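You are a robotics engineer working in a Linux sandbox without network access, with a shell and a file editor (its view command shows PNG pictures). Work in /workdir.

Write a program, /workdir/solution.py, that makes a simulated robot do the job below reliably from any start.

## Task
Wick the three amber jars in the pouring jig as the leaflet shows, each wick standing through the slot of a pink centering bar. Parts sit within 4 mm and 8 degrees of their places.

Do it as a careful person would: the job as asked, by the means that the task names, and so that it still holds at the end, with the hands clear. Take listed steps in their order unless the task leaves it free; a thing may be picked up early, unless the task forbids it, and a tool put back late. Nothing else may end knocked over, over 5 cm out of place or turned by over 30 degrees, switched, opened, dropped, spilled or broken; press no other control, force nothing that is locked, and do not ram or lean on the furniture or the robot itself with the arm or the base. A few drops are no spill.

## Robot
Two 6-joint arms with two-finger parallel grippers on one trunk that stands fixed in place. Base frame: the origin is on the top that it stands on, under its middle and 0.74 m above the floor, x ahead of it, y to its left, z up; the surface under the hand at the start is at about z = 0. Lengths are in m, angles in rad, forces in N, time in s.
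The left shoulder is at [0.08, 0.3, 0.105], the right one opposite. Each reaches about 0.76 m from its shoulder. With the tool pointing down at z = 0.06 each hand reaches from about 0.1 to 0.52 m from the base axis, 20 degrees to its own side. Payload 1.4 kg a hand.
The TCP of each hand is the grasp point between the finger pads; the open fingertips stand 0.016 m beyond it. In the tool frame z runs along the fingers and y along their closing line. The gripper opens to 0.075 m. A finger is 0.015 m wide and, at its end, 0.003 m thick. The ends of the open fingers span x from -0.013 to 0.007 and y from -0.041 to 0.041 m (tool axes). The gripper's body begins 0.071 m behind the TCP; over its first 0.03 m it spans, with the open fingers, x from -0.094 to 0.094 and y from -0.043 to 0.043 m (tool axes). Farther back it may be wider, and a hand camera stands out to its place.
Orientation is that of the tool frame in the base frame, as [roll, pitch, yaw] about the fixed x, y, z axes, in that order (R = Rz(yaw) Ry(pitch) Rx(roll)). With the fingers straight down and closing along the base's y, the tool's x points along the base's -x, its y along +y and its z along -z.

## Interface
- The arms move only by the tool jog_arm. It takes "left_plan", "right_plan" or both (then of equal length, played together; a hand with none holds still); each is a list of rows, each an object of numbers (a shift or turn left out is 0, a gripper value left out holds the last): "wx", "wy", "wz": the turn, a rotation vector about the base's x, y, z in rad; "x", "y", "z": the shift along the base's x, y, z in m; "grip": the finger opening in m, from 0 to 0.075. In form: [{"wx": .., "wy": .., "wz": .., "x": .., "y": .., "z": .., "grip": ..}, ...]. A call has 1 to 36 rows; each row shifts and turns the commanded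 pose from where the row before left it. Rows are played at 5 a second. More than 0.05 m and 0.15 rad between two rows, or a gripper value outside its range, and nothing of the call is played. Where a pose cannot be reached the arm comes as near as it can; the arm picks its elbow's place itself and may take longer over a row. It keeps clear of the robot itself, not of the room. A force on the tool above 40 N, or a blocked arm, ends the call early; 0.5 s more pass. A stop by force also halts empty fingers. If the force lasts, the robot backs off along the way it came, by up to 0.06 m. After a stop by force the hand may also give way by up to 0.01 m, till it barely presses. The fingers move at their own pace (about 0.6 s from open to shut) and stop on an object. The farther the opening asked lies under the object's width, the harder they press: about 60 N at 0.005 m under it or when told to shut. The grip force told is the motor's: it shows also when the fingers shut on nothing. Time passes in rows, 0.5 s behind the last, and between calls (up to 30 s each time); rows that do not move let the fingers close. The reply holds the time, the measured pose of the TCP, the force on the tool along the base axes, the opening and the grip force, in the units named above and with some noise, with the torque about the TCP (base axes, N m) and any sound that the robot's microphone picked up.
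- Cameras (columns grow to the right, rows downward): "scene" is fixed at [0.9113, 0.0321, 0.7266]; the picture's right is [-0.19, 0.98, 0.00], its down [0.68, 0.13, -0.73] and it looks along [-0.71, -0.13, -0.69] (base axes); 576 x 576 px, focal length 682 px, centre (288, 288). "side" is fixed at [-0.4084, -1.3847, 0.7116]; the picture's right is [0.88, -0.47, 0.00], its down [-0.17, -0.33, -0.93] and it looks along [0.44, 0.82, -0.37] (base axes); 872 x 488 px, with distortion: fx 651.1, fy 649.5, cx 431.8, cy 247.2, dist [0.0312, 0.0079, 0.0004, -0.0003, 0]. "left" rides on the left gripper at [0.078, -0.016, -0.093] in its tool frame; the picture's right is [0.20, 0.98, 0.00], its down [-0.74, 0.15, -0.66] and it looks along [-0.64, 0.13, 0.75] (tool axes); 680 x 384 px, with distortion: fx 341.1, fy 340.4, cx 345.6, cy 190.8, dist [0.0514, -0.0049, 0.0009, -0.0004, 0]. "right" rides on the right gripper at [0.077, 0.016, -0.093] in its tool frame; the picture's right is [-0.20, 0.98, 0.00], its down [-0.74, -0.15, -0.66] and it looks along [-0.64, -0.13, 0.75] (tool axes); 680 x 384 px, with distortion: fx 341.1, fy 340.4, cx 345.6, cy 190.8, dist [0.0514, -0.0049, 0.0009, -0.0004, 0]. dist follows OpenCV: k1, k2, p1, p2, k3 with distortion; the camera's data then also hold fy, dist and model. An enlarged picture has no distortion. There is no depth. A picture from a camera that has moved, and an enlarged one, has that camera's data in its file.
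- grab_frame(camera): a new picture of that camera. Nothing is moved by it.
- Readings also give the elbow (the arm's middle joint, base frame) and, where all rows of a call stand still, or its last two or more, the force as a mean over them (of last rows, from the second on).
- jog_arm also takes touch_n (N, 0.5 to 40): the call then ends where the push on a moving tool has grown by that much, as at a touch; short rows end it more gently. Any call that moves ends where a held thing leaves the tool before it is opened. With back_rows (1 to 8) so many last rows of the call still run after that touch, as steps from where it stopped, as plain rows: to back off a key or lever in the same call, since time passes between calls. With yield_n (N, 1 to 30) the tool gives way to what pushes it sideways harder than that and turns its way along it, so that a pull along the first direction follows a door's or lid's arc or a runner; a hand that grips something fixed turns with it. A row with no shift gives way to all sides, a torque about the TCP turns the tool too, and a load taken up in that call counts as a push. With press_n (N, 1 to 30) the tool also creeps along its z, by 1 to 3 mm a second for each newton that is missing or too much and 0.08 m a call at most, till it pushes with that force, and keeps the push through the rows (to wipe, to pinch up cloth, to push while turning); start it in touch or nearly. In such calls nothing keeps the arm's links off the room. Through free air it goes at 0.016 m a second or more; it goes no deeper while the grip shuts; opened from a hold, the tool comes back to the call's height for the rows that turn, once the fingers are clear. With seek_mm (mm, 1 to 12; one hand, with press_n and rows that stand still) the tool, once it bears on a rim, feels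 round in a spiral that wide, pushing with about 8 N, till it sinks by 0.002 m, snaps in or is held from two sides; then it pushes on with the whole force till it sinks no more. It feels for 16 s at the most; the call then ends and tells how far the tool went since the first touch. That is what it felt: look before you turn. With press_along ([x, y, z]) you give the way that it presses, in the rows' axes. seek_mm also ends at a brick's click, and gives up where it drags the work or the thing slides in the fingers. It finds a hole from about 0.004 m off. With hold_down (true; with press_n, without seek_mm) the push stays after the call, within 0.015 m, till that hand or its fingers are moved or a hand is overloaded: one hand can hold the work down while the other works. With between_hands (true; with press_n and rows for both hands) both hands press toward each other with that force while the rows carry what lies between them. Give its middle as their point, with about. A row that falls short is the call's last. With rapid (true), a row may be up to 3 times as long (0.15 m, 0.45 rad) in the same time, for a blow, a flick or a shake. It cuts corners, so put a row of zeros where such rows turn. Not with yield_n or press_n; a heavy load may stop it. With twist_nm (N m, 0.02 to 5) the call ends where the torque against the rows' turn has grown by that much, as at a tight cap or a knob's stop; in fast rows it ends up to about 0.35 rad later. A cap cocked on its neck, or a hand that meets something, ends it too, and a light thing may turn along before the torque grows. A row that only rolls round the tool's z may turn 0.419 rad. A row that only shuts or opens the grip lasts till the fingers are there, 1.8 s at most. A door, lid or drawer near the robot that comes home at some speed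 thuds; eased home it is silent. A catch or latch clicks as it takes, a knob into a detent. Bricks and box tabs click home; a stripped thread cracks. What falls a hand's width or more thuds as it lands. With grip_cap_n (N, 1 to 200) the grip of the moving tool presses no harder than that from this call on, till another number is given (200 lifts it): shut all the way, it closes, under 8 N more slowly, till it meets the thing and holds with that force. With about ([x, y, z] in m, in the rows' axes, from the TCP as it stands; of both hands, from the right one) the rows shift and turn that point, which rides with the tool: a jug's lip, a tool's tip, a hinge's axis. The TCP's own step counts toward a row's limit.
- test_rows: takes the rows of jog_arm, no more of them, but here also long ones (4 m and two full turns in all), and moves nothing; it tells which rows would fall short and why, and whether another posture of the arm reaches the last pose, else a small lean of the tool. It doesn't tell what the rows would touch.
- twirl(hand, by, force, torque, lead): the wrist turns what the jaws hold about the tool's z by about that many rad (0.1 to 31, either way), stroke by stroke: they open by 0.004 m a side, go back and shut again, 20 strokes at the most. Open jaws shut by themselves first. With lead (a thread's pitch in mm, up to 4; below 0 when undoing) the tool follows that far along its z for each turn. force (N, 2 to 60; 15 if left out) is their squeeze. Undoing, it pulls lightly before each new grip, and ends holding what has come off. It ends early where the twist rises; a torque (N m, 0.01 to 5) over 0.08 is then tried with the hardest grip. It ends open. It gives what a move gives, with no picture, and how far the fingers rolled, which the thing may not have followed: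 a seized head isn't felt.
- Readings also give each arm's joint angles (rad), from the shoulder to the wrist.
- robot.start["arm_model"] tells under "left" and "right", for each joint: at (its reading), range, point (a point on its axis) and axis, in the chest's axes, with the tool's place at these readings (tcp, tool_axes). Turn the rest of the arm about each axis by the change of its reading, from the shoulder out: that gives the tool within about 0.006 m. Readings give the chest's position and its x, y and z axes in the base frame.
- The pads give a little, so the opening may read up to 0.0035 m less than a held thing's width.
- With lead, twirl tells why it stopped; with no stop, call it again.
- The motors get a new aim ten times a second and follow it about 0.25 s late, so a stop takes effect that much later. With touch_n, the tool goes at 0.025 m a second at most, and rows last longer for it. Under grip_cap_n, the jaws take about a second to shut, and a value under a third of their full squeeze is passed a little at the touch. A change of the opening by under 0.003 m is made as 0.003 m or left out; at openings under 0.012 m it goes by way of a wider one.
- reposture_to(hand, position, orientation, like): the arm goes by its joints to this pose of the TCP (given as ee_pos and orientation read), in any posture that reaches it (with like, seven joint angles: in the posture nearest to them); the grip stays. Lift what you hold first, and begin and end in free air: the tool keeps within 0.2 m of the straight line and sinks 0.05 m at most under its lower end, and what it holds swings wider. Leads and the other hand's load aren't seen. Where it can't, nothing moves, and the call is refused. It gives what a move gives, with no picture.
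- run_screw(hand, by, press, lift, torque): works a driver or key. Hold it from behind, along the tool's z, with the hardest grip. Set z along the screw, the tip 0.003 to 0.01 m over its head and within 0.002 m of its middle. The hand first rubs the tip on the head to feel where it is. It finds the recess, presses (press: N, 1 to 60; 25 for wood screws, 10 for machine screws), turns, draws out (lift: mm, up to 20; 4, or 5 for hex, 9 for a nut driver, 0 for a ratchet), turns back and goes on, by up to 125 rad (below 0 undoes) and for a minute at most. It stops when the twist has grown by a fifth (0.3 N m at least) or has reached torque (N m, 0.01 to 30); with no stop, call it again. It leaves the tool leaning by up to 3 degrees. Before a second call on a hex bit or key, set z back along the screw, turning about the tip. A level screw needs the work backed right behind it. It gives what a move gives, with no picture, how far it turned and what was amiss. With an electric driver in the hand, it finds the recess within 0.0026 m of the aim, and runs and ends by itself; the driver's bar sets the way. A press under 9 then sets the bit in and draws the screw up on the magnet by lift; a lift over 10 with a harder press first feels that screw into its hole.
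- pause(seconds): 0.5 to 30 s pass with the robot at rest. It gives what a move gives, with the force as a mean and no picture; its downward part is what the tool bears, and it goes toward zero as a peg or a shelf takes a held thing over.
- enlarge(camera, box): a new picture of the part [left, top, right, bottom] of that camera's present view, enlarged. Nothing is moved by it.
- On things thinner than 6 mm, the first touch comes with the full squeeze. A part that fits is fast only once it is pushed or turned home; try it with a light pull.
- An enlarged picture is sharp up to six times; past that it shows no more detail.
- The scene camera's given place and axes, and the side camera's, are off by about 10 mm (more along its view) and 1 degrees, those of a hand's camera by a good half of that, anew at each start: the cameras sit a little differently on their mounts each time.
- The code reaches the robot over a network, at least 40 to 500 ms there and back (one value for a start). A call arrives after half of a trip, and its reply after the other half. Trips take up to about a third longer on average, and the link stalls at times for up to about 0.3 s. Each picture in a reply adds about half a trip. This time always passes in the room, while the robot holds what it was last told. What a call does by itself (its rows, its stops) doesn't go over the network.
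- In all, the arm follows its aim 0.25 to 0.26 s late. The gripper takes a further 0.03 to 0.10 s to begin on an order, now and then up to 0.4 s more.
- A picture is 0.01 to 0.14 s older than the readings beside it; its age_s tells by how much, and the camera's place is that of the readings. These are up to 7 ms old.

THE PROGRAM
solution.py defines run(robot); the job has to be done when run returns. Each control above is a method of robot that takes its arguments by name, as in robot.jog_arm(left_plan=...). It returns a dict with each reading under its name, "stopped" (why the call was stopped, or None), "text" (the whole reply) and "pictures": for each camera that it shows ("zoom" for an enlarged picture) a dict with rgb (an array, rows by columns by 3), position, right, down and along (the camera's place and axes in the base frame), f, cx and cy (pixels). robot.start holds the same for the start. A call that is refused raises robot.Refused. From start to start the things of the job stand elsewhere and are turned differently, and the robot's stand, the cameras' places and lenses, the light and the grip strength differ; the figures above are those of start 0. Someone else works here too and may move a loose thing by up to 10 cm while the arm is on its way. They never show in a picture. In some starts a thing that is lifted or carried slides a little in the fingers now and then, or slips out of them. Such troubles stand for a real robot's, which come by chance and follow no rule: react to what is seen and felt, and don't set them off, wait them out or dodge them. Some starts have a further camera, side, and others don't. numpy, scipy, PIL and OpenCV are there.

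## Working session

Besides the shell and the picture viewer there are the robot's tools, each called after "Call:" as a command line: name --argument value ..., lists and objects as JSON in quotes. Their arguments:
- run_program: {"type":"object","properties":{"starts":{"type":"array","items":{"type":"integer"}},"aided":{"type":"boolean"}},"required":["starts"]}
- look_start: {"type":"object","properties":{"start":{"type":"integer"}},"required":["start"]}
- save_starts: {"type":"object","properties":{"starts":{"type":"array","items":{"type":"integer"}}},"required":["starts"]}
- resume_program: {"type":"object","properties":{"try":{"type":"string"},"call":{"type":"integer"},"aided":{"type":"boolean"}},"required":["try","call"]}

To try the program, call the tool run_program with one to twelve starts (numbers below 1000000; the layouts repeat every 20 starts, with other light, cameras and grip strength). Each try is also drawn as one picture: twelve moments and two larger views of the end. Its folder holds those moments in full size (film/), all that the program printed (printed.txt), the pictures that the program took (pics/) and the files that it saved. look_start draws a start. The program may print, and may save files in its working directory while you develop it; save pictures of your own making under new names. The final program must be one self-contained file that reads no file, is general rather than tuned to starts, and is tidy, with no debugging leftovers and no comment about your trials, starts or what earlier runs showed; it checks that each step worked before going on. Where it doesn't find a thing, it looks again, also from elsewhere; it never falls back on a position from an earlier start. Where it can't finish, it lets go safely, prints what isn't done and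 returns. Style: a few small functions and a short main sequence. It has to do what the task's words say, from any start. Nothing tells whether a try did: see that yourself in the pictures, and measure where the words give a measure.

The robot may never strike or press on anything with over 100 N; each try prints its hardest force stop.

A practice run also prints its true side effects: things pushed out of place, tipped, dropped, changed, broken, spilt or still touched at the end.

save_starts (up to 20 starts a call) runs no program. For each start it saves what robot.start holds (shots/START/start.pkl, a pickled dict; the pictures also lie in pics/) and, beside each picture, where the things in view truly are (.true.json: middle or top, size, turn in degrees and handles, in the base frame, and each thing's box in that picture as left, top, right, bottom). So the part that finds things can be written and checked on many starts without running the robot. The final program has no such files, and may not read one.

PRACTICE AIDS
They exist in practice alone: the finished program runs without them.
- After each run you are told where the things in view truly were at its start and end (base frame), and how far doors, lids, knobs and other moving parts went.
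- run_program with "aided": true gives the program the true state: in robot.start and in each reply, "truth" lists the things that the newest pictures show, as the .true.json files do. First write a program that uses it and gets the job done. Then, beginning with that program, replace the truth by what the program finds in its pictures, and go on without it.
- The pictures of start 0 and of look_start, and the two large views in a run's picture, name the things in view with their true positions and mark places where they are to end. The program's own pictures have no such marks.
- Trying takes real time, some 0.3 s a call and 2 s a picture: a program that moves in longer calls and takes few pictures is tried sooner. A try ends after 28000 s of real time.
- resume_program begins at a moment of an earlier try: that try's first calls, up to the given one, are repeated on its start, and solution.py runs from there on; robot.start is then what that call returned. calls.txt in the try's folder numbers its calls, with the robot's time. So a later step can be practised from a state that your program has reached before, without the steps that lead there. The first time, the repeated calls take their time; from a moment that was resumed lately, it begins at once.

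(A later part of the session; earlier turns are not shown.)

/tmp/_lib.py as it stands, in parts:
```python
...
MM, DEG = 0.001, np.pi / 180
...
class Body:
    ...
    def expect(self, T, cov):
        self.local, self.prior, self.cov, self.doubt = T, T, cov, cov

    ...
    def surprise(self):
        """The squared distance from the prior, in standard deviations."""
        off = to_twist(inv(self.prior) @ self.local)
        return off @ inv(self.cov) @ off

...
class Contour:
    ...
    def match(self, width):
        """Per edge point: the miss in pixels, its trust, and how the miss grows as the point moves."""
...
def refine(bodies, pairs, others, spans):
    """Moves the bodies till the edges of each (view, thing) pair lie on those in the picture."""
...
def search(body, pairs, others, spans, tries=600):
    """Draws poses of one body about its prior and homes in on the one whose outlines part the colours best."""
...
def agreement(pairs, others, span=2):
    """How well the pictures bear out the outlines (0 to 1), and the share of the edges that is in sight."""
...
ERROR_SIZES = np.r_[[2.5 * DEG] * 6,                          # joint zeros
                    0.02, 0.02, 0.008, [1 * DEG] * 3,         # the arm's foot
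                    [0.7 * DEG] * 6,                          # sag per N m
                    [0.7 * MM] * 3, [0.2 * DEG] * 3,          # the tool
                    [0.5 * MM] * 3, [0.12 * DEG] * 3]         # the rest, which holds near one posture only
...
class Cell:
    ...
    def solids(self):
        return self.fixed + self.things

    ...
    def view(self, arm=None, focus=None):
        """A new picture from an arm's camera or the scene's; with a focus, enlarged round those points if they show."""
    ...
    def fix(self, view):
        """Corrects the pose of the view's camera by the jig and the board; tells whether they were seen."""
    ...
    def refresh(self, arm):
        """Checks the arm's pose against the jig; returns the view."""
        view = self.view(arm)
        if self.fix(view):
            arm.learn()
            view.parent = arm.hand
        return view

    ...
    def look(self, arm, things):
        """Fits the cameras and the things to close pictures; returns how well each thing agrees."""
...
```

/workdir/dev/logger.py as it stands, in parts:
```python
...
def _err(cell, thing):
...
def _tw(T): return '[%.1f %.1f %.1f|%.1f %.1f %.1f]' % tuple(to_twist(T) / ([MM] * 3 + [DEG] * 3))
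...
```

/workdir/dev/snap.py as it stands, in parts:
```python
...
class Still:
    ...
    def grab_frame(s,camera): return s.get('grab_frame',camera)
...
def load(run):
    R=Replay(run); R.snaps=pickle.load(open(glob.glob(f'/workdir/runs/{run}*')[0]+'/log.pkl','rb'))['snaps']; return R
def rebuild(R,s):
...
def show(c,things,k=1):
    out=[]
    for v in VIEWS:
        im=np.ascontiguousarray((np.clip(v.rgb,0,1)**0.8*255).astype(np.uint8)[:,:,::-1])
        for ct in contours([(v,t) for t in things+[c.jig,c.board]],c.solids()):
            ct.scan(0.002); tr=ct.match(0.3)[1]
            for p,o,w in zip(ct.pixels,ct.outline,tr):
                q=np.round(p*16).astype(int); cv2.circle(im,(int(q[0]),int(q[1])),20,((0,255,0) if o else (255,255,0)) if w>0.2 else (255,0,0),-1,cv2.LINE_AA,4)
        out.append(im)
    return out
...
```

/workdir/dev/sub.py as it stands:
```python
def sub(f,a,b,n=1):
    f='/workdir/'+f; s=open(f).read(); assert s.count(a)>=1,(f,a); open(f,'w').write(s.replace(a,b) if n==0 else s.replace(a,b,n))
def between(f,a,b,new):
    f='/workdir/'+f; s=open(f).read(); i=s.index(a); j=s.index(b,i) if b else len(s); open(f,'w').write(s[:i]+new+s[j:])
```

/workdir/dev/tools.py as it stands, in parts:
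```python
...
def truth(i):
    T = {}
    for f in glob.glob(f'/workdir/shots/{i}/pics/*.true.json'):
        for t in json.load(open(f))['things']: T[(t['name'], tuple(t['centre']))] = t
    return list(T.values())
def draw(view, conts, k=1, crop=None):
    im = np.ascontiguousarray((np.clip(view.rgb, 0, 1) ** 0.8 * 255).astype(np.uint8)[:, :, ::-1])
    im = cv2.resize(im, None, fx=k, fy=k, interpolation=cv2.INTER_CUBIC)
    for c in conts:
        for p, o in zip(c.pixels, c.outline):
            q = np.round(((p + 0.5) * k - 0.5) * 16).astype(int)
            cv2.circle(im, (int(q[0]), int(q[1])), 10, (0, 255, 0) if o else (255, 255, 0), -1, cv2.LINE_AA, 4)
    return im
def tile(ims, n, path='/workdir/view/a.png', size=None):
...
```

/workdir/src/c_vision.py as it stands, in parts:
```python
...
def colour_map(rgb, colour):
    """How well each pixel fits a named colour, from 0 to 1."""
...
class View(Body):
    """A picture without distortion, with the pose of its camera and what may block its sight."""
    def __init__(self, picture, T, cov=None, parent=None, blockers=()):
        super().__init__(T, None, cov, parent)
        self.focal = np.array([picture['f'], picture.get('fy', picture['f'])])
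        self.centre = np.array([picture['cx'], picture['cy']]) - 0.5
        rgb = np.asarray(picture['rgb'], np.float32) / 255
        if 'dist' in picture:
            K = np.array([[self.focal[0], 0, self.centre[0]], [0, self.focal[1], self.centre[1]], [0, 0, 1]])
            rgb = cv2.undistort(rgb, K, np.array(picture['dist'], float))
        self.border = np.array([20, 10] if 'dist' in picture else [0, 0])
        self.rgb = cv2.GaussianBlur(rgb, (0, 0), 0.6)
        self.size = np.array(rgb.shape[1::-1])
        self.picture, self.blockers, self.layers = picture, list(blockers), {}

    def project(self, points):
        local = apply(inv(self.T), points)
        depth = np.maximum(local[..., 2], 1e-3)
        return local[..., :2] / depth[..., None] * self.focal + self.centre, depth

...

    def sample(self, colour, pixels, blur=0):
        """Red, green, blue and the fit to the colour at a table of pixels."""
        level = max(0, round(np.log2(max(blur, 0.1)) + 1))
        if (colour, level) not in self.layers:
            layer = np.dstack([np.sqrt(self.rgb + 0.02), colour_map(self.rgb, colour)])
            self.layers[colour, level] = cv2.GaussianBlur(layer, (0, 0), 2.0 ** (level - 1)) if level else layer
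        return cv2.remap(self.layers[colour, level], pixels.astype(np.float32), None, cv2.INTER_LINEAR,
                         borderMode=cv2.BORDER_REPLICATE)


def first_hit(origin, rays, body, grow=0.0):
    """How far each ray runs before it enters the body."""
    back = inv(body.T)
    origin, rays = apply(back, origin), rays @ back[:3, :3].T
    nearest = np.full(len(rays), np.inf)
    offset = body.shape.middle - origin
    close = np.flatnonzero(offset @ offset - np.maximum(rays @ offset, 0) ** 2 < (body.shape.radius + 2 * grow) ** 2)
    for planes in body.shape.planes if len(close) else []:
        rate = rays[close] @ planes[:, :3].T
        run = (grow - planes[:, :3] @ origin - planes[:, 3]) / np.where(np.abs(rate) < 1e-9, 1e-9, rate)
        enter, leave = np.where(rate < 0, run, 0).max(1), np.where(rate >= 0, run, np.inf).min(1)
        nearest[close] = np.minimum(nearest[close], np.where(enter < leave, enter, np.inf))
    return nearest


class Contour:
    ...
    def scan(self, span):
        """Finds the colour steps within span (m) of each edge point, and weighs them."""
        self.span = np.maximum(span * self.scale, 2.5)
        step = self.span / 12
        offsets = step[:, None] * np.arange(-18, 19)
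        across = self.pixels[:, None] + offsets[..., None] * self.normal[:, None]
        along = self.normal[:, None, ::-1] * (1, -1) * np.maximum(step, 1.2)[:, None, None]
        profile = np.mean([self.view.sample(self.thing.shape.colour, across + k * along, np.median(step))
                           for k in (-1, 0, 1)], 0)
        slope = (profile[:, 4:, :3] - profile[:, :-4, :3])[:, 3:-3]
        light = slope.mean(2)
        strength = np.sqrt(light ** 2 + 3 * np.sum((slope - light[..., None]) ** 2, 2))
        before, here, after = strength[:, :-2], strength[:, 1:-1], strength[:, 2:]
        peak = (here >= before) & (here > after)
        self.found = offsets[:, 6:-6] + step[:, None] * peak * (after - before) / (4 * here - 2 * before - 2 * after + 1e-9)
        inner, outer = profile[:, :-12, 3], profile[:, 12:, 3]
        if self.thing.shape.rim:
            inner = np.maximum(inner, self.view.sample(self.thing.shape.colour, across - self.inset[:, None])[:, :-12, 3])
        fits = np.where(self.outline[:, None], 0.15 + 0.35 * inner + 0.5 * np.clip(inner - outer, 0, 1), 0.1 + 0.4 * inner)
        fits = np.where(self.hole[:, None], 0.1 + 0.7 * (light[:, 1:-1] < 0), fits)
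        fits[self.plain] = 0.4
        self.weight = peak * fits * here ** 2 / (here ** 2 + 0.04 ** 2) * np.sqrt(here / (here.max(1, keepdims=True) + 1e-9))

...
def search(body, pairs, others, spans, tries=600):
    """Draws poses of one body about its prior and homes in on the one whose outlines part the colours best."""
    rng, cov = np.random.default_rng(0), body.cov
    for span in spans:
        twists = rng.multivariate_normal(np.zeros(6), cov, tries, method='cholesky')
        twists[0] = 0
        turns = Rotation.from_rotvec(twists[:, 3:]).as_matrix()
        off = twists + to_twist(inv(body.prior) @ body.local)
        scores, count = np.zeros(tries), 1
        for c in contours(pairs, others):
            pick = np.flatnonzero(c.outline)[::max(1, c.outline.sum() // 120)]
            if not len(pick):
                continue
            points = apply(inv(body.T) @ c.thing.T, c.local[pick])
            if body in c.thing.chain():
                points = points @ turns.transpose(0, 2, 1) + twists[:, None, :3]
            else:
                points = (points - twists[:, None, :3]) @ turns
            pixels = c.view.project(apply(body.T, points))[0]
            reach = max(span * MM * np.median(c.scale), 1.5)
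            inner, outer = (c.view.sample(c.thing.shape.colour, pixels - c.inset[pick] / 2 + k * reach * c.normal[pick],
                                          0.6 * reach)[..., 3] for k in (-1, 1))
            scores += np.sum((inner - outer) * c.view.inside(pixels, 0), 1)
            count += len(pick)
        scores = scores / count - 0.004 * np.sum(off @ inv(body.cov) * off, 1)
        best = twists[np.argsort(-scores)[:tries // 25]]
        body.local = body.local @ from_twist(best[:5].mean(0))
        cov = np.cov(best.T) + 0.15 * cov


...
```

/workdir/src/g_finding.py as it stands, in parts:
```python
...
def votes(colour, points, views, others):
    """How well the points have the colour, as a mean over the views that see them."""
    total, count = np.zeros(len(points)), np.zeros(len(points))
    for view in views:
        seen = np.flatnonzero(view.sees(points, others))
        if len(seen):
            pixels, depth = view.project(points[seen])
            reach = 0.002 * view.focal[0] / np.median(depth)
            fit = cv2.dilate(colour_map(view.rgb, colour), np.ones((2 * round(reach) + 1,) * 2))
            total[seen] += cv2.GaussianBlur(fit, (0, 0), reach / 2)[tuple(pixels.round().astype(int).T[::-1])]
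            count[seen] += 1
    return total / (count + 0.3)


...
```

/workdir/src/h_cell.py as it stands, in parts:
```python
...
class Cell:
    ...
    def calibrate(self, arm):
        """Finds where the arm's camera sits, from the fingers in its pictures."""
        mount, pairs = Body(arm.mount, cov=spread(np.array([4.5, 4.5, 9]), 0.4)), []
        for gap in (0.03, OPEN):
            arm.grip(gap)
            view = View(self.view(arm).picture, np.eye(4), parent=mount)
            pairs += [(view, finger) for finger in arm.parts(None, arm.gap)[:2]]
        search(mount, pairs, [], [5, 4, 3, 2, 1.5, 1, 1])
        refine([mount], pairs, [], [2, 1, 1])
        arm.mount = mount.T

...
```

```bash
cd /workdir/dev; export OMP_NUM_THREADS=1; cat resnap.py; cat t16.py why.py; tail -22 ../runs/017_start76/dbg.txt | cut -c1-170; (time python3 resnap.py 016_start43 016_start44 017_start76) 2>&1 | tail -25
```

```text
from tools import *
exec(load_src('k')); ECHO=False; os.chdir('/tmp')
exec(open('/workdir/dev/logger.py').read())
R=Replay(sys.argv[1])
try: run(R)
except (Trouble,Replay.End): pass
f=glob.glob(f'/workdir/runs/{sys.argv[1]}*')[0]+'/log.pkl'; L=pickle.load(open(f,'rb')); L['snaps']=_SNAPS; pickle.dump(L,open(f,'wb')); print([(s['n'],s['what']) for s in _SNAPS])
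"""Plans through whole layouts from the truth, without pictures."""
from tools import *
exec(load_src('k'))
import time
def things_of(c,tr):
    out=[]
    for t in tr:
        k={'jar':JARS,'wick':WICKS,'bar':BARS}.get(NAMES.get(t['name']))
        if not k: continue
        p=np.array(t['centre']); R=rot(Z*t['yaw']*DEG)
        if t['tilt']>80: R=R@rot(X*np.pi/2)
        elif t['tilt']>3:
            ar=np.array(ring(.05,0)); h=c.ground(p+ar); d=unit((h.max()-h)@ar); R=rot(np.cross(Z,d)*t['tilt']*DEG)@R
        out.append(Thing(k,pose(p,R),t['tilt']<3 or t['tilt']>80))
    return out
def make(n):
    class R:
        start=pickle.load(open(f'../shots/{n}/start.pkl','rb')); calls=0
        @classmethod
        def test_rows(s,**k): s.calls+=1; return dict(text='ok')
    c=Cell(R); tr=truth(n); j=[t for t in tr if t['name']=='pouring jig'][0]['centre']
    c.jig=Body(pose([j[0],j[1],.012],rot([0,0,-np.pi/2])),JIG); c.board,c.leaflet=Body(c.jig.T,BOARD),[Body(c.jig.T,LEAFLET)]; c.fixed+=[c.jig,c.board]
    for a in c.arms:
        a.q=a.chain.solve(c.station(a))[0][0]; a.renew()
    c.things=things_of(c,tr); return c
if __name__=='__main__':
  for n in map(int,sys.argv[1:]):
    c=make(n); o=[]; t0=time.time()
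    for kind in KINDS:
        for _ in range(5):
            places = [place for place in c.places(kind) if all(misfit(thing, place) > 0.8 for thing in c.all(kind))]
            things = [thing for thing in c.all(kind) if all(misfit(thing, place) > 0.8 for place in c.places(kind))]
            if not things: break
            try: m=plan(c,kind,things,places)
            except Trouble as e: o.append(str(e)); break
            kind2=m.thing.kind; gs=kind2.grasps+kind2.helpers
            o.append('%s%s%s g%d %.1f'%(m.arm.side[0].upper(),kind.name[0],'' if m.entry else '*RELAY',gs.index(m.grasp),m.cost))
            m.thing.local=m.goal if m.entry else kind2.resting(kind2.settled(m.goal[:3,:3]),m.goal[:3,3],c.ground)
    print(n,'%.0fs'%(time.time()-t0),c.robot.calls,' | '.join(o),flush=True)
from t16 import *
def why(c,arm,poses,gap,but,rise=0.02,top=3):
    poses=np.array(poses); ob=c.obstacles(arm,but); ways=np.array([poses,poses@backed(np.eye(4)),pose(rise*Z)@poses]); q,m=arm.chain.solve(ways); m=m.reshape(3,-1).min(0); rows=[]
    for i in np.argsort(-m)[:40]:
        if m[i]<-0.3: continue
        rs=[]
        for w,T in enumerate(ways[:,i]):
            for k,p in enumerate(arm.parts(Body(T),gap)):
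                rs.append((clearance([p],[]),w,k,'table'))
                rs+=[(clearance([Body(p.T,p.shape)],[o]),w,k,([n for n,v in globals().items() if v is o.shape]+['?'])[0]) for o in ob+arm.links(q[i])[:1]]
        r=min(rs,key=lambda r:r[0]); qq=q.reshape(3,-1,6)[:,i]; j=np.minimum(qq-arm.chain.limits[:,0],arm.chain.limits[:,1]-qq).min(0).argmin()
        rows.append((min(m[i]/DEG,r[0]/MM),'m%.0f(j%d) room %.1f way%d part%d %s'%(m[i]/DEG,j,r[0]/MM,r[1],r[2],r[3])))
    return ' ; '.join(r[1] for r in sorted(rows,reverse=True)[:top])
def report(c,th,gis):
    k=th.kind
    for gi in gis:
        g=(k.grasps+k.helpers)[gi]
        for a in c.arms:
            t=why(c,a,[th.T@tu@T for _,T,_ in g.takes[1::2] for tu in k.turns],g.width+.009,[th],top=1)
            spot=apply(c.jig.T,[0,.13,0])
            d=why(c,a,[k.resting(R@g.down,spot,c.ground)@g.T for R in HEADINGS],g.width+.011,c.things,0.009,top=1)
            print('  g%d %s take: %s || down: %s'%(gi,a.side[0],t,d))
def lay(n,kind,turn,xy,yaw):
    c=make(n)
    for k in KINDS[:KINDS.index(kind)+1]:
        for t,p in zip(c.all(k),c.places(k)): t.local=p
    th=c.all(kind)[-1]; th.local=kind.resting(rot(yaw*DEG*Z)@turned(turn)[:3,:3],np.r_[xy,0]*MM,c.ground); return c,th
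if __name__=='__main__':
    print(make(0).arms[0].chain.limits/DEG)
    c,th=lay(9,JARS,(0,90,0),(360,-20),90); report(c,th,range(5,9))
    c,th=lay(9,WICKS,(0,96,0),(346,-83),132); report(c,th,range(7,10))
    c,th=lay(9,WICKS,(0,96,0),(360,-20),90); report(c,th,range(7,10))
    c,th=lay(9,BARS,(180,0,0),(360,-20),90); report(c,th,(-2,-1))
#468   grip 35.0 -> 35.3 [-0.3 0.3 0.2|-0.0 0.1 0.0]
#470   look hand [-0.2 0.4 0.3|-0.1 -0.0 -0.1] | bar 0.81 err(0.2 -0.1 0.2 y-0 t0/0 z81) d[-0.0 0.1 0.3|-0.3 -0.2 -0.0]
#475   grip 75.0 -> 74.9 [0.4 0.0 -0.2|-0.3 -0.2 -0.1]
#476   fix True [-0.2 -0.6 0.3|0.1 0.1 -0.1]
#481 PLAN left bar [ 179. -209.    7.] -> [273. 124.  81.]  g6 cost 6.3
#482   grip 33.0 -> 33.1 [-0.1 -0.0 0.1|-0.0 0.0 -0.0]
TROUBLE the left arm finds no free way
#487 PLAN left bar [ 179. -209.    7.] -> [273. 124.  81.]  g6 cost 6.3
#487   grip 33.0 -> 33.1 [-0.0 0.0 -0.0|-0.0 0.0 0.0]
TROUBLE the left arm finds no free way
#492 PLAN left bar [ 179. -209.    7.] -> [273. 124.  81.]  g6 cost 6.3
#492   grip 33.0 -> 33.1 [-0.0 0.0 -0.0|-0.0 0.0 0.0]
TROUBLE the left arm finds no free way
#497 PLAN left bar [ 179. -209.    7.] -> [273. 124.  81.]  g6 cost 6.3
#497   grip 33.0 -> 33.1 [-0.0 0.0 -0.0|-0.0 0.0 0.0]
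TROUBLE the left arm finds no free way
#502 PLAN left bar [ 179. -209.    7.] -> [273. 124.  81.]  g6 cost 6.3
#502   grip 33.0 -> 33.1 [-0.0 0.0 -0.0|-0.0 0.0 0.0]
TROUBLE the left arm finds no free way
#507 PLAN left bar [ 179. -209.    7.] -> [273. 124.  81.]  g6 cost 6.3
#507   grip 33.0 -> 33.1 [-0.0 0.0 -0.0|-0.0 0.0 0.0]
TROUBLE the left arm finds no free way
  File "/tmp/_lib.py", line 1485, in run
    work(cell)
    ~~~~^^^^^^
  File "/tmp/_lib.py", line 1468, in work
    put(cell, move)
    ~~~^^^^^^^^^^^^
  File "/tmp/_lib.py", line 1374, in put
    over = line_up(cell, move)
  File "/tmp/_lib.py", line 1338, in line_up
    cell.refresh(arm)
    ~~~~~~~~~~~~^^^^^
  File "<string>", line 30, in <lambda>
  File "<string>", line 87, in _
  File "/tmp/_lib.py", line 1122, in refresh
    view = self.view(arm)
  File "<string>", line 30, in <lambda>
  File "<string>", line 90, in _
  File "/tmp/_lib.py", line 1029, in view
    return View(self.robot.grab_frame(camera=name)['pictures'][name], mount, parent=parent, blockers=blockers)
                ~~~~~~~~~~~~~~~~~~~~~~~~~~~~~~~~~~~~~~~~~~~~~~^^^^^^
KeyError: 'right'

real	0m30.174s
user	0m29.846s
sys	0m0.611s
```

```bash
cd /workdir/dev; export OMP_NUM_THREADS=1; rm resnap.py; cat > looks.py <<'E'
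"""looks.py RUN..: re-runs every look and fix of runs with today's code; error statistics against the truth."""
from snap import *
import snap, time, re, collections
snap.ECHO=False; os.chdir('/tmp')
st=collections.defaultdict(list); t0=time.time(); fails=[]
for run in sys.argv[1:]:
    R=load(run)
    for s in R.snaps:
        if s['what']=='find': continue
        c,arm,things=rebuild(R,s)
        if s['what']=='refresh':
            v=c.view(arm); ok=c.fix(v); st['fix'].append([ok]*4); fails+=[] if ok else ['%s:%d'%(run[-2:],s['n'])]; continue
        sc=c.look(arm,things)
        for t,q in zip(things,sc):
            e=snap._err(c,t); m=re.match(r'err\((\S+) (\S+) (\S+)',e)
            if m:
                d=np.array([float(x) for x in m.groups()]); st[t.kind.name+('-held' if t.parent else '')].append([norm(d[:2]),abs(d[2]),q,norm(d)>2.5])
for k,v in sorted(st.items()):
    v=np.array(v,float); print('%-10s n%d'%(k,len(v)),'ok %d'%v[:,0].sum() if k=='fix' else 'xy mean %.2f p95 %.2f  z mean %.2f p95 %.2f  score mean %.2f p5 %.2f  bad %d'%(v[:,0].mean(),np.percentile(v[:,0],95),v[:,1].mean(),np.percentile(v[:,1],95),v[:,2].mean(),np.percentile(v[:,2],5),v[:,3].sum()))
print('%.0f s'%(time.time()-t0),'unfixed',*fails)
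E
(python3 looks.py 016_start43 016_start44 017_start76 > /tmp/a.txt &  python3 looks.py 016_start57 016_start48 017_start75 > /tmp/b.txt; wait); cat /tmp/a.txt /tmp/b.txt; cp /tmp/a.txt base_a.txt; cp /tmp/b.txt base_b.txt
```

```text
bar        n34 xy mean 0.44 p95 0.95  z mean 0.16 p95 0.30  score mean 0.80 p5 0.72  bad 0
bar-held   n19 xy mean 0.48 p95 0.74  z mean 0.20 p95 0.41  score mean 0.74 p5 0.68  bad 0
fix        n110 ok 83
jar        n75 xy mean 0.46 p95 0.95  z mean 0.30 p95 1.30  score mean 0.64 p5 0.45  bad 0
jar-held   n21 xy mean 0.66 p95 1.06  z mean 1.01 p95 1.50  score mean 0.53 p5 0.45  bad 0
wick       n56 xy mean 0.40 p95 0.71  z mean 0.18 p95 0.43  score mean 0.76 p5 0.56  bad 0
wick-held  n18 xy mean 0.52 p95 0.91  z mean 0.37 p95 0.83  score mean 0.73 p5 0.54  bad 0
84 s unfixed 43:63 43:126 43:128 43:294 43:315 43:326 43:381 43:385 43:396 43:452 44:37 44:42 44:97 44:142 44:144 44:195 44:254 44:274 44:284 44:339 44:468 76:43 76:137 76:182 76:238 76:294 76:353
bar        n85 xy mean 0.69 p95 1.34  z mean 0.13 p95 0.30  score mean 0.76 p5 0.51  bad 0
bar-held   n64 xy mean 0.66 p95 1.21  z mean 0.28 p95 0.68  score mean 0.73 p5 0.54  bad 0
fix        n264 ok 221
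jar        n125 xy mean 0.59 p95 1.21  z mean 0.29 p95 1.00  score mean 0.59 p5 0.37  bad 1
jar-held   n18 xy mean 0.43 p95 0.74  z mean 0.64 p95 1.06  score mean 0.49 p5 0.41  bad 0
wick       n129 xy mean 0.97 p95 2.32  z mean 0.20 p95 0.66  score mean 0.73 p5 0.56  bad 7
wick-held  n61 xy mean 0.51 p95 1.00  z mean 0.42 p95 0.90  score mean 0.79 p5 0.60  bad 0
196 s unfixed 57:29 57:75 57:94 57:103 57:159 57:209 57:276 57:296 57:306 57:382 57:454 57:471 57:591 48:30 48:117 48:162 48:182 48:215 48:270 48:325 48:381 48:472 48:492 48:600 48:617 48:644 75:35 75:39 75:40 75:110 75:228 75:280 75:284 75:310 75:315 75:324 75:376 75:431 75:437 75:465 75:542 75:575 75:747
```

```bash
cd /workdir/dev; export OMP_NUM_THREADS=1; python3 - <<'E'
from sub import *
between('src/c_vision.py',"        rgb = np.asarray(picture['rgb'], np.float32) / 255","    def project(",'''        self.image = np.ascontiguousarray(picture['rgb'], np.uint8)
        if 'dist' in picture:
            K = np.array([[self.focal[0], 0, self.centre[0]], [0, self.focal[1], self.centre[1]], [0, 0, 1]])
            self.image = cv2.undistort(self.image, K, np.array(picture['dist'], float))
        self.border = np.array([20, 10] if 'dist' in picture else [0, 0])
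        self.size, self.blockers = np.array(self.image.shape[1::-1]), list(blockers)

''')
between('src/c_vision.py',"    def sample(","def first_hit",'''    def patch(self, pixels, margin):
        """The part of the picture round the pixels, and where they lie in it."""
        low = np.clip(pixels.reshape(-1, 2).min(0) - margin, 0, self.size - 2).astype(int)
        high = np.clip(pixels.reshape(-1, 2).max(0) + margin, low + 2, self.size).astype(int)
        rgb = self.image[low[1]:high[1], low[0]:high[0]].astype(np.float32) / 255
        return cv2.GaussianBlur(rgb, (0, 0), 0.6), pixels - low

    def sample(self, colour, pixels, blur):
        """Red, green, blue and the fit to the colour at an array of pixels."""
        rgb, pixels = self.patch(pixels, 3 * blur + 4)
        layer = np.dstack([np.sqrt(rgb + 0.02), colour_map(rgb, colour)])
        layer = cv2.GaussianBlur(layer, (2 * round(2.5 * blur) + 1,) * 2, blur) if blur > 0.7 else layer
        table = pixels.reshape(-1, *pixels.shape[-2:]).astype(np.float32)
        return cv2.remap(layer, table, None, cv2.INTER_LINEAR, borderMode=cv2.BORDER_REPLICATE).reshape(*pixels.shape[:-1], 4)


''')
sub('src/c_vision.py','''        profile = np.mean([self.view.sample(self.thing.shape.colour, across + k * along, np.median(step))
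                           for k in (-1, 0, 1)], 0)
''','''        lines = np.array([across - along, across, across + along, across - self.inset[:, None]])
        samples = self.view.sample(self.thing.shape.colour, lines, np.median(step))
        profile = samples[:3].mean(0)
''')
sub('src/c_vision.py','''        inner, outer = profile[:, :-12, 3], profile[:, 12:, 3]
        if self.thing.shape.rim:
            inner = np.maximum(inner, self.view.sample(self.thing.shape.colour, across - self.inset[:, None])[:, :-12, 3])
''','''        inner, outer = np.maximum(profile, samples[3])[:, :-12, 3], profile[:, 12:, 3]
''')
sub('src/c_vision.py','''            inner, outer = (c.view.sample(c.thing.shape.colour, pixels - c.inset[pick] / 2 + k * reach * c.normal[pick],
                                          0.6 * reach)[..., 3] for k in (-1, 1))
''','''            sides = np.array([pixels - c.inset[pick] / 2 + k * reach * c.normal[pick] for k in (-1, 1)])
            inner, outer = c.view.sample(c.thing.shape.colour, sides, 0.6 * reach)[..., 3]
''')
sub('src/g_finding.py','''            fit = cv2.dilate(colour_map(view.rgb, colour), np.ones((2 * round(reach) + 1,) * 2))
''','''            rgb, pixels = view.patch(pixels, 3 * reach + 4)
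            fit = cv2.dilate(colour_map(rgb, colour), np.ones((2 * round(reach) + 1,) * 2))
''')
sub('src/h_cell.py','''            view = View(self.view(arm).picture, np.eye(4), parent=mount)
''','''            view = View(self.robot.grab_frame(camera=arm.side)['pictures'][arm.side], np.eye(4), parent=mount)
''')
sub('dev/snap.py',"np.clip(v.rgb,0,1)","(v.image/255)")
sub('dev/tools.py',"np.clip(view.rgb, 0, 1)","(view.image/255)")
E
(python3 looks.py 016_start43 016_start44 017_start76 > /tmp/a.txt 2>&1 &  python3 looks.py 016_start57 016_start48 017_start75 > /tmp/b.txt 2>&1; wait); cat /tmp/a.txt /tmp/b.txt | cut -c1-150; python3 snap.py 017_start75 35 39 40 110 228 280 284 310 315 | cut -c1-100 >/dev/null
```

```text
bar        n34 xy mean 0.43 p95 0.95  z mean 0.15 p95 0.30  score mean 0.80 p5 0.72  bad 0
bar-held   n19 xy mean 0.49 p95 0.74  z mean 0.20 p95 0.41  score mean 0.74 p5 0.68  bad 0
fix        n110 ok 84
jar        n75 xy mean 0.46 p95 0.87  z mean 0.30 p95 1.30  score mean 0.64 p5 0.45  bad 0
jar-held   n21 xy mean 0.66 p95 1.06  z mean 1.00 p95 1.50  score mean 0.53 p5 0.45  bad 0
wick       n56 xy mean 0.40 p95 0.71  z mean 0.19 p95 0.50  score mean 0.76 p5 0.56  bad 0
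wick-held  n18 xy mean 0.51 p95 0.91  z mean 0.35 p95 0.83  score mean 0.74 p5 0.54  bad 0
91 s unfixed 43:63 43:126 43:128 43:294 43:315 43:326 43:381 43:385 43:396 43:452 44:37 44:42 44:97 44:144 44:195 44:254 44:274 44:284 44:339 44:468 7
bar        n85 xy mean 0.69 p95 1.35  z mean 0.13 p95 0.30  score mean 0.76 p5 0.51  bad 0
bar-held   n64 xy mean 0.67 p95 1.21  z mean 0.28 p95 0.68  score mean 0.73 p5 0.54  bad 0
fix        n264 ok 221
jar        n125 xy mean 0.59 p95 1.19  z mean 0.29 p95 1.00  score mean 0.59 p5 0.37  bad 0
jar-held   n18 xy mean 0.43 p95 0.87  z mean 0.64 p95 1.06  score mean 0.49 p5 0.41  bad 0
wick       n129 xy mean 0.95 p95 1.80  z mean 0.19 p95 0.60  score mean 0.73 p5 0.58  bad 6
wick-held  n61 xy mean 0.52 p95 1.00  z mean 0.43 p95 0.90  score mean 0.79 p5 0.60  bad 0
200 s unfixed 57:29 57:75 57:94 57:103 57:159 57:209 57:276 57:296 57:306 57:382 57:454 57:471 57:591 48:30 48:117 48:162 48:182 48:215 48:270 48:325 
```

View /workdir/view/a.png

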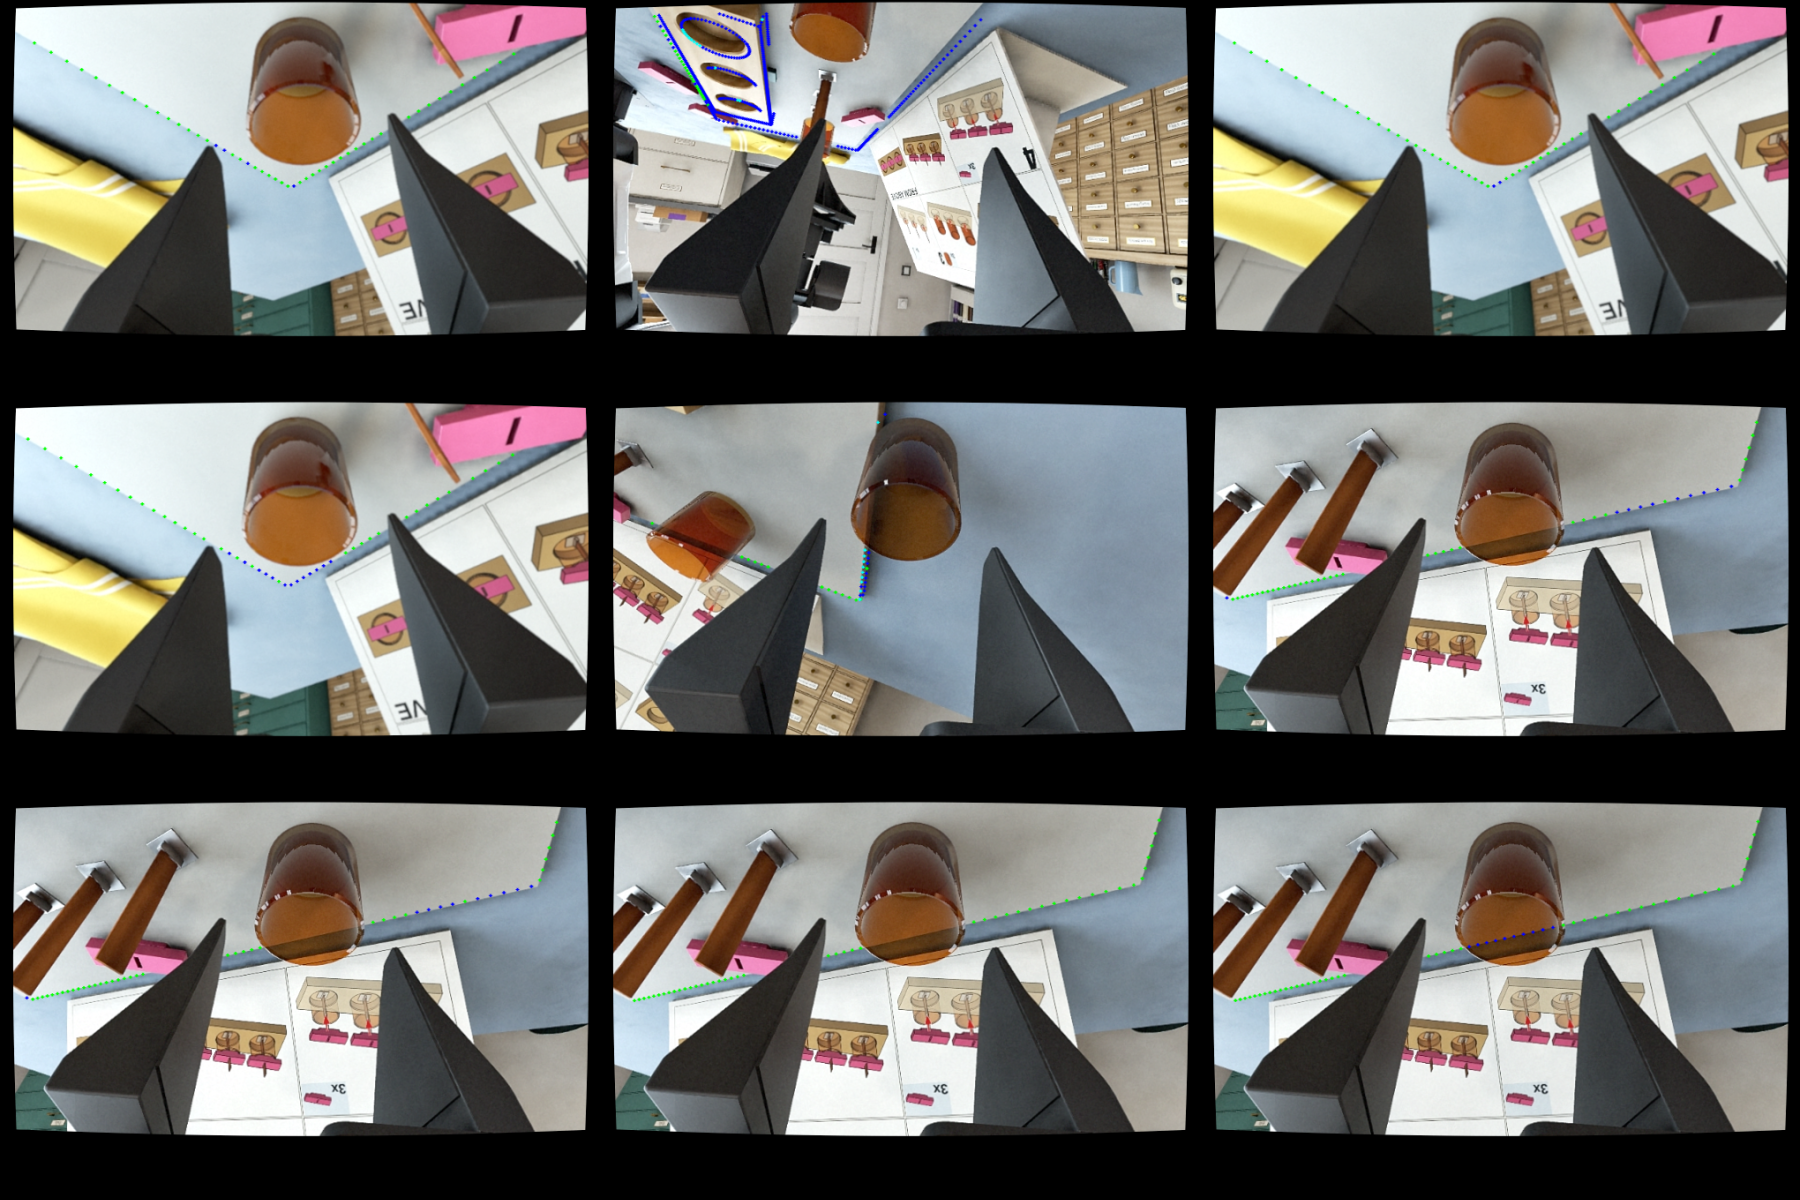

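```bash
cd /workdir/dev; export OMP_NUM_THREADS=1; python3 - <<'E'
from snap import *
import snap
R=load('017_start75')
s=[s for s in R.snaps if s['n']==39][0]; c,arm,_=rebuild(R,s)
view=c.view(arm); body,pairs=view.parent,[(view,c.jig),(view,c.board)]
print(arm.side,np.sqrt(np.diag(body.cov))/([MM]*3+[DEG]*3))
for k in (1,4,9):
  body.expect(body.prior,body.cov*k)
  for spans in ([], [5, 3, 2], [12, 9, 7, 5, 3, 2]):
    body.local = body.prior
    search(body, pairs[:1], c.solids(), spans); a=snap._tw(inv(body.prior)@body.local)
    refine([body], pairs, c.solids(), [5, 3, 2, 1])
    print(k,spans,a,snap._tw(inv(body.prior)@body.local),agreement(pairs[:1], c.solids()),body.surprise())
  body.cov=body.cov/k
for s in R.snaps[:14]:
    print(s['n'],(s['arms'][0]['errors']/ERROR_SIZES)[:24].round(1))
E
```

```text
left [3.01 4.08 3.82 0.62 0.66 0.38]
1 [] [0.0 0.0 0.0|-0.0 -0.0 -0.0] [-5.2 -8.2 3.0|-1.3 -0.7 0.6] (np.float64(0.06859906475584407), 0.830423940149626) 14.030192720846644
1 [5, 3, 2] [0.2 -6.7 3.6|0.7 -1.6 -0.4] [3.6 -7.4 9.1|1.6 -1.8 -1.3] (np.float64(0.14016398640360836), 0.8132678132678133) 23.27686917949574
1 [12, 9, 7, 5, 3, 2] [-1.0 -6.2 1.5|0.4 -1.5 -0.2] [3.3 -4.9 8.7|1.9 -1.6 -1.3] (np.float64(0.1486334751031189), 0.8132678132678133) 22.817879506266436
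4 [] [0.0 0.0 0.0|-0.0 -0.0 -0.0] [-10.9 -6.2 8.1|-0.3 0.7 0.5] (np.float64(0.060460086036689925), 0.8414634146341463) 8.768329509229721
4 [5, 3, 2] [0.0 -9.2 0.6|0.0 -1.7 -0.1] [4.7 -5.7 7.4|1.9 -1.5 -1.8] (np.float64(0.1580802050440402), 0.8132678132678133) 8.978570802282606
4 [12, 9, 7, 5, 3, 2] [-0.2 -8.9 1.8|0.2 -1.6 -0.3] [4.6 -5.7 7.5|1.9 -1.4 -1.8] (np.float64(0.15998398409209283), 0.8132678132678133) 9.05621996871754
9 [] [0.0 0.0 0.0|-0.0 -0.0 -0.0] [-11.6 -6.0 7.3|-0.3 0.8 0.7] (np.float64(0.06199926806012761), 0.843520782396088) 4.193299739288554
9 [5, 3, 2] [1.9 -12.9 0.5|-0.5 -2.1 -0.1] [4.9 -5.1 7.0|2.0 -1.3 -1.9] (np.float64(0.1651119860086932), 0.8132678132678133) 4.863049208340892
9 [12, 9, 7, 5, 3, 2] [1.1 -9.7 -0.9|-0.1 -1.6 -0.3] [4.9 -5.4 6.9|1.9 -1.4 -1.9] (np.float64(0.16281872977842285), 0.8132678132678133) 4.6409246475910955
33 [ 0.5 -0.4  0.6  0.7  0.4  0.9  1.4 -0.1 -0.3  0.   0.2 -0.2  0.  -0.1  0.5 -0.2  0.5 -0.1 -0.7  0.3  0.  -0.4 -0.2 -0.1]
35 [ 0.5 -0.4  0.6  0.7  0.4  0.9  1.4 -0.1 -0.3  0.   0.2 -0.2  0.  -0.1  0.5 -0.2  0.5 -0.1 -0.7  0.3  0.  -0.4 -0.2 -0.1]
39 [ 0.5 -0.4  0.6  0.7  0.4  0.9  1.4 -0.1 -0.3  0.   0.2 -0.2  0.  -0.1  0.5 -0.2  0.5 -0.1 -0.7  0.3  0.  -0.4 -0.2 -0.1]
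40 [ 0.5 -0.4  0.6  0.7  0.4  0.9  1.4 -0.1 -0.3  0.   0.2 -0.2  0.  -0.1  0.5 -0.2  0.5 -0.1 -0.7  0.3  0.  -0.4 -0.2 -0.1]
43 [ 0.5 -0.4  0.6  0.7  0.4  0.9  1.4 -0.1 -0.3  0.   0.2 -0.2  0.  -0.1  0.5 -0.2  0.5 -0.1 -0.7  0.3  0.  -0.4 -0.2 -0.1]
48 [ 0.5 -0.4  0.6  0.7  0.4  0.9  1.4 -0.1 -0.3  0.   0.2 -0.2  0.  -0.1  0.5 -0.2  0.5 -0.1 -0.7  0.3  0.  -0.4 -0.2 -0.1]
71 [ 0.6 -0.4  0.2  0.7  0.   1.1  1.5  0.3 -0.1  0.5 -0.5 -0.2  0.   0.2  0.4  0.2  0.8 -0.2 -1.4 -0.  -0.1 -0.2  0.  -0.1]
72 [ 0.6 -0.4  0.2  0.7  0.   1.1  1.5  0.3 -0.1  0.5 -0.5 -0.2  0.   0.2  0.4  0.2  0.8 -0.2 -1.4 -0.  -0.1 -0.2  0.  -0.1]
76 [ 0.6 -0.3  0.1  0.8  0.   1.1  1.5  0.3 -0.2  0.5 -0.6 -0.2 -0.   0.2  0.4  0.2  0.8 -0.3 -1.5  0.1 -0.  -0.1  0.1 -0.1]
77 [ 0.6 -0.3  0.2  0.8  0.   1.1  1.5  0.3 -0.2  0.4 -0.6 -0.2  0.   0.2  0.3  0.1  0.9 -0.3 -1.5  0.1  0.  -0.1  0.2 -0.1]
79 [ 0.6 -0.3  0.2  0.8  0.   1.1  1.5  0.3 -0.2  0.4 -0.6 -0.2  0.   0.2  0.3  0.1  0.9 -0.3 -1.5  0.1  0.  -0.1  0.2 -0.1]
83 [ 0.6 -0.3  0.2  0.8  0.   1.1  1.5  0.3 -0.2  0.5 -0.6 -0.2  0.   0.2  0.3  0.2  0.9 -0.3 -1.4  0.1  0.  -0.1  0.1 -0.1]
84 [ 0.6 -0.3  0.2  0.8  0.   1.1  1.5  0.3 -0.2  0.5 -0.6 -0.2  0.   0.2  0.3  0.2  0.9 -0.3 -1.4  0.1  0.  -0.1  0.1 -0.1]
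86 [ 0.6 -0.3  0.2  0.8  0.   1.1  1.5  0.3 -0.2  0.5 -0.6 -0.2  0.   0.2  0.3  0.2  0.9 -0.3 -1.4  0.1  0.  -0.1  0.1 -0.1]
```

```bash
cd /workdir/dev; export OMP_NUM_THREADS=1; python3 - <<'E'
from snap import *
import snap
R=load('017_start75'); ims=[]
s=[s for s in R.snaps if s['n']==39][0]; c,arm,_=rebuild(R,s)
view=c.view(arm); body,pairs=view.parent,[(view,c.jig),(view,c.board)]
search(body, pairs[:1], c.solids(), [12, 9, 7, 5, 3, 2]); refine([body], pairs, c.solids(), [5, 3, 2, 1])
ims+=show(c,[]); ims.append(cv2.cvtColor((colour_map(view.image.astype(np.float32)/255,'wood')*255).astype(np.uint8),cv2.COLOR_GRAY2BGR))
s=[s for s in R.snaps if s['n']==76][0]; c,arm,_=rebuild(R,s); print(arm.side)
s2=[s for s in R.snaps if s['n']==39][0]; s2['arms'][0].update(errors=s['arms'][0]['errors'],cov=s['arms'][0]['cov']); c,arm,_=rebuild(R,s2); c.refresh(arm); ims+=show(c,[])
tile([cv2.resize(i[:260,:340],None,fx=2,fy=2) for i in ims],3)
E
```

```text
left
#39   fix True [0.5 0.2 -0.1|-0.1 0.0 0.0]
```

View /workdir/view/a.png

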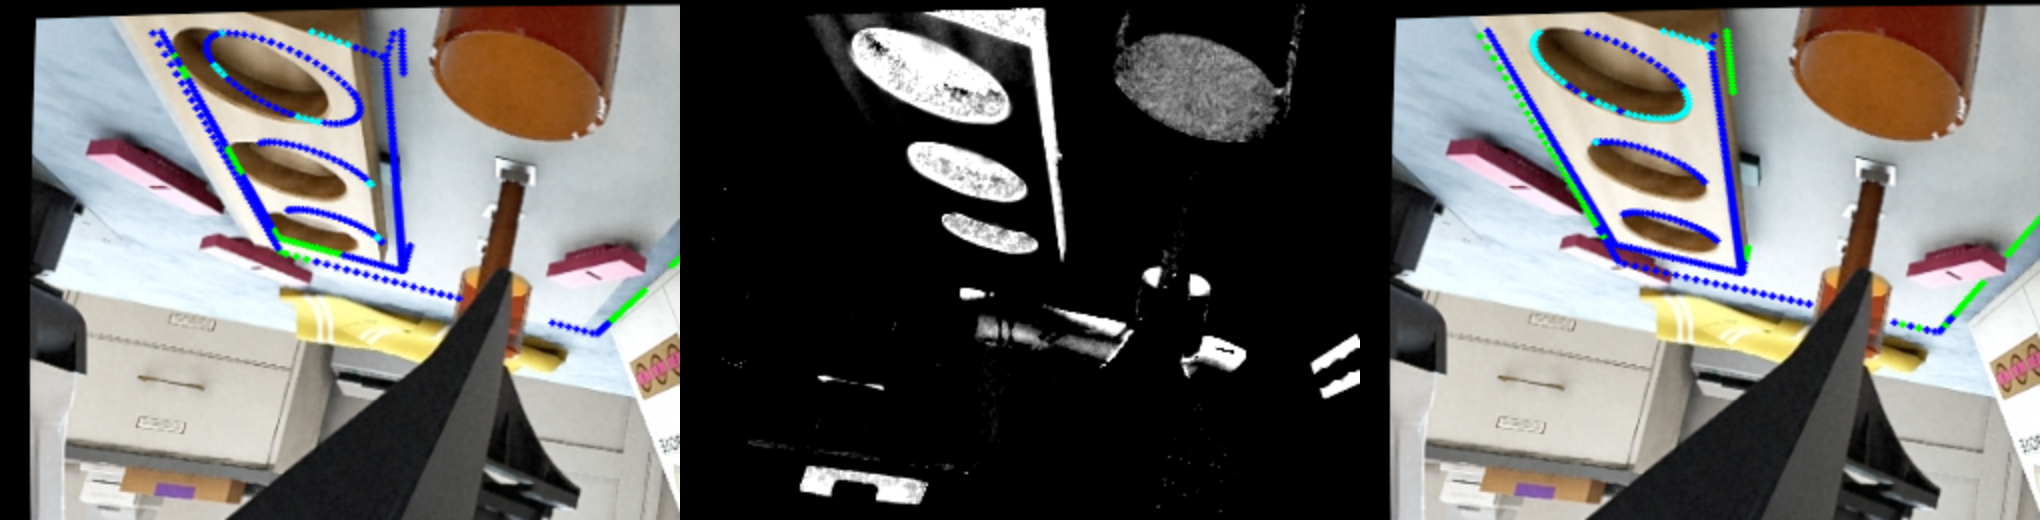

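```bash
cd /workdir/dev; export OMP_NUM_THREADS=1; python3 - <<'E'
from snap import *
import snap
for run,ns in (('017_start75',(39,43,72,76,79,110)),('016_start43',(63,126,128)),('017_start76',(43,))):
 R=load(run)
 for s in [s for s in R.snaps if s['what']=='refresh'][:12]:
  c,arm,_=rebuild(R,s)
  view=c.view(arm); body,pairs=view.parent,[(view,c.jig),(view,c.board)]; o=[]
  for rough,spans in ((search,[]), (search,[5, 3, 2]), (search,[12, 9, 7, 5, 3, 2]),(seek,10),(seek,20)):
    body.local = body.prior
    rough(body, pairs[:1], c.solids(), spans)
    refine([body], pairs, c.solids(), [5, 3, 2, 1])
    sc,sh=agreement(pairs[:1], c.solids()); o.append('%.2f/%.0f'%(sc,body.surprise()))
  print(run[-2:],s['n'],arm.side,'%.2f'%sh,*o)
E
```

```text
75 35 right 0.00 0.00/0 0.00/0 0.00/0 0.00/0 0.00/0
75 39 left 0.83 0.07/14 0.14/23 0.15/23 0.04/8 0.04/8
75 40 right 0.00 0.00/0 0.00/0 0.00/0 0.00/0 0.00/0
75 43 right 0.82 0.52/1 0.52/1 0.52/1 0.52/2 0.52/2
75 72 left 0.94 0.62/1 0.62/1 0.62/1 0.62/1 0.62/1
75 76 left 0.94 0.63/2 0.63/2 0.63/2 0.63/2 0.63/2
75 77 right 0.82 0.50/1 0.50/1 0.50/1 0.50/1 0.50/1
75 79 left 0.83 0.26/0 0.25/0 0.25/0 0.26/0 0.26/0
75 84 right 0.62 0.58/3 0.58/3 0.58/3 0.58/3 0.58/3
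75 90 right 0.81 0.52/2 0.52/2 0.52/2 0.52/2 0.52/2
75 110 right 0.00 0.00/1 0.00/1 0.00/1 0.00/1 0.00/1
75 127 right 0.80 0.65/4 0.64/4 0.64/4 0.64/4 0.64/4
43 40 right 0.83 0.58/2 0.58/2 0.58/2 0.58/2 0.58/2
43 63 left 0.82 0.21/1 0.20/1 0.21/1 0.20/1 0.21/1
43 64 right 0.80 0.60/2 0.60/2 0.60/2 0.60/2 0.60/2
43 67 right 0.82 0.57/1 0.57/1 0.57/1 0.57/1 0.57/1
43 71 left 0.99 0.51/3 0.51/4 0.51/3 0.51/3 0.51/3
43 89 left 0.70 0.61/2 0.61/2 0.61/2 0.61/2 0.61/2
43 126 left 0.61 0.20/1 0.20/1 0.20/1 0.20/1 0.19/1
43 128 right 0.00 0.00/1 0.00/0 0.00/0 0.00/1 0.00/1
43 144 right 0.56 0.67/3 0.67/3 0.67/3 0.67/3 0.67/3
43 173 right 0.52 0.52/1 0.52/1 0.51/1 0.52/1 0.52/1
43 186 right 0.49 0.26/4 0.26/4 0.26/4 0.26/4 0.26/4
43 208 right 0.71 0.61/4 0.60/4 0.60/4 0.60/4 0.60/4
76 43 left 0.00 0.00/2 0.00/2 0.00/2 0.00/2 0.00/2
76 60 left 0.63 0.70/2 0.70/2 0.70/2 0.70/2 0.70/2
76 89 left 0.49 0.34/3 0.34/3 0.34/3 0.34/4 0.34/3
76 91 left 0.95 0.75/2 0.75/2 0.75/2 0.75/2 0.75/2
76 108 left 0.49 0.76/6 0.76/6 0.76/6 0.76/6 0.76/6
76 135 left 0.65 0.41/1 0.41/1 0.42/1 0.42/1 0.42/1
76 137 left 0.00 0.00/1 0.00/1 0.00/1 0.00/1 0.00/1
76 154 left 0.52 0.68/4 0.68/4 0.68/4 0.68/4 0.68/4
76 179 left 0.47 0.44/1 0.44/1 0.44/1 0.44/1 0.44/1
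76 182 left 0.00 0.00/2 0.00/2 0.00/2 0.00/2 0.00/2
76 202 left 0.39 0.63/2 0.63/2 0.63/2 0.63/2 0.63/2
76 235 left 0.46 0.44/0 0.44/0 0.44/0 0.44/0 0.44/0
```

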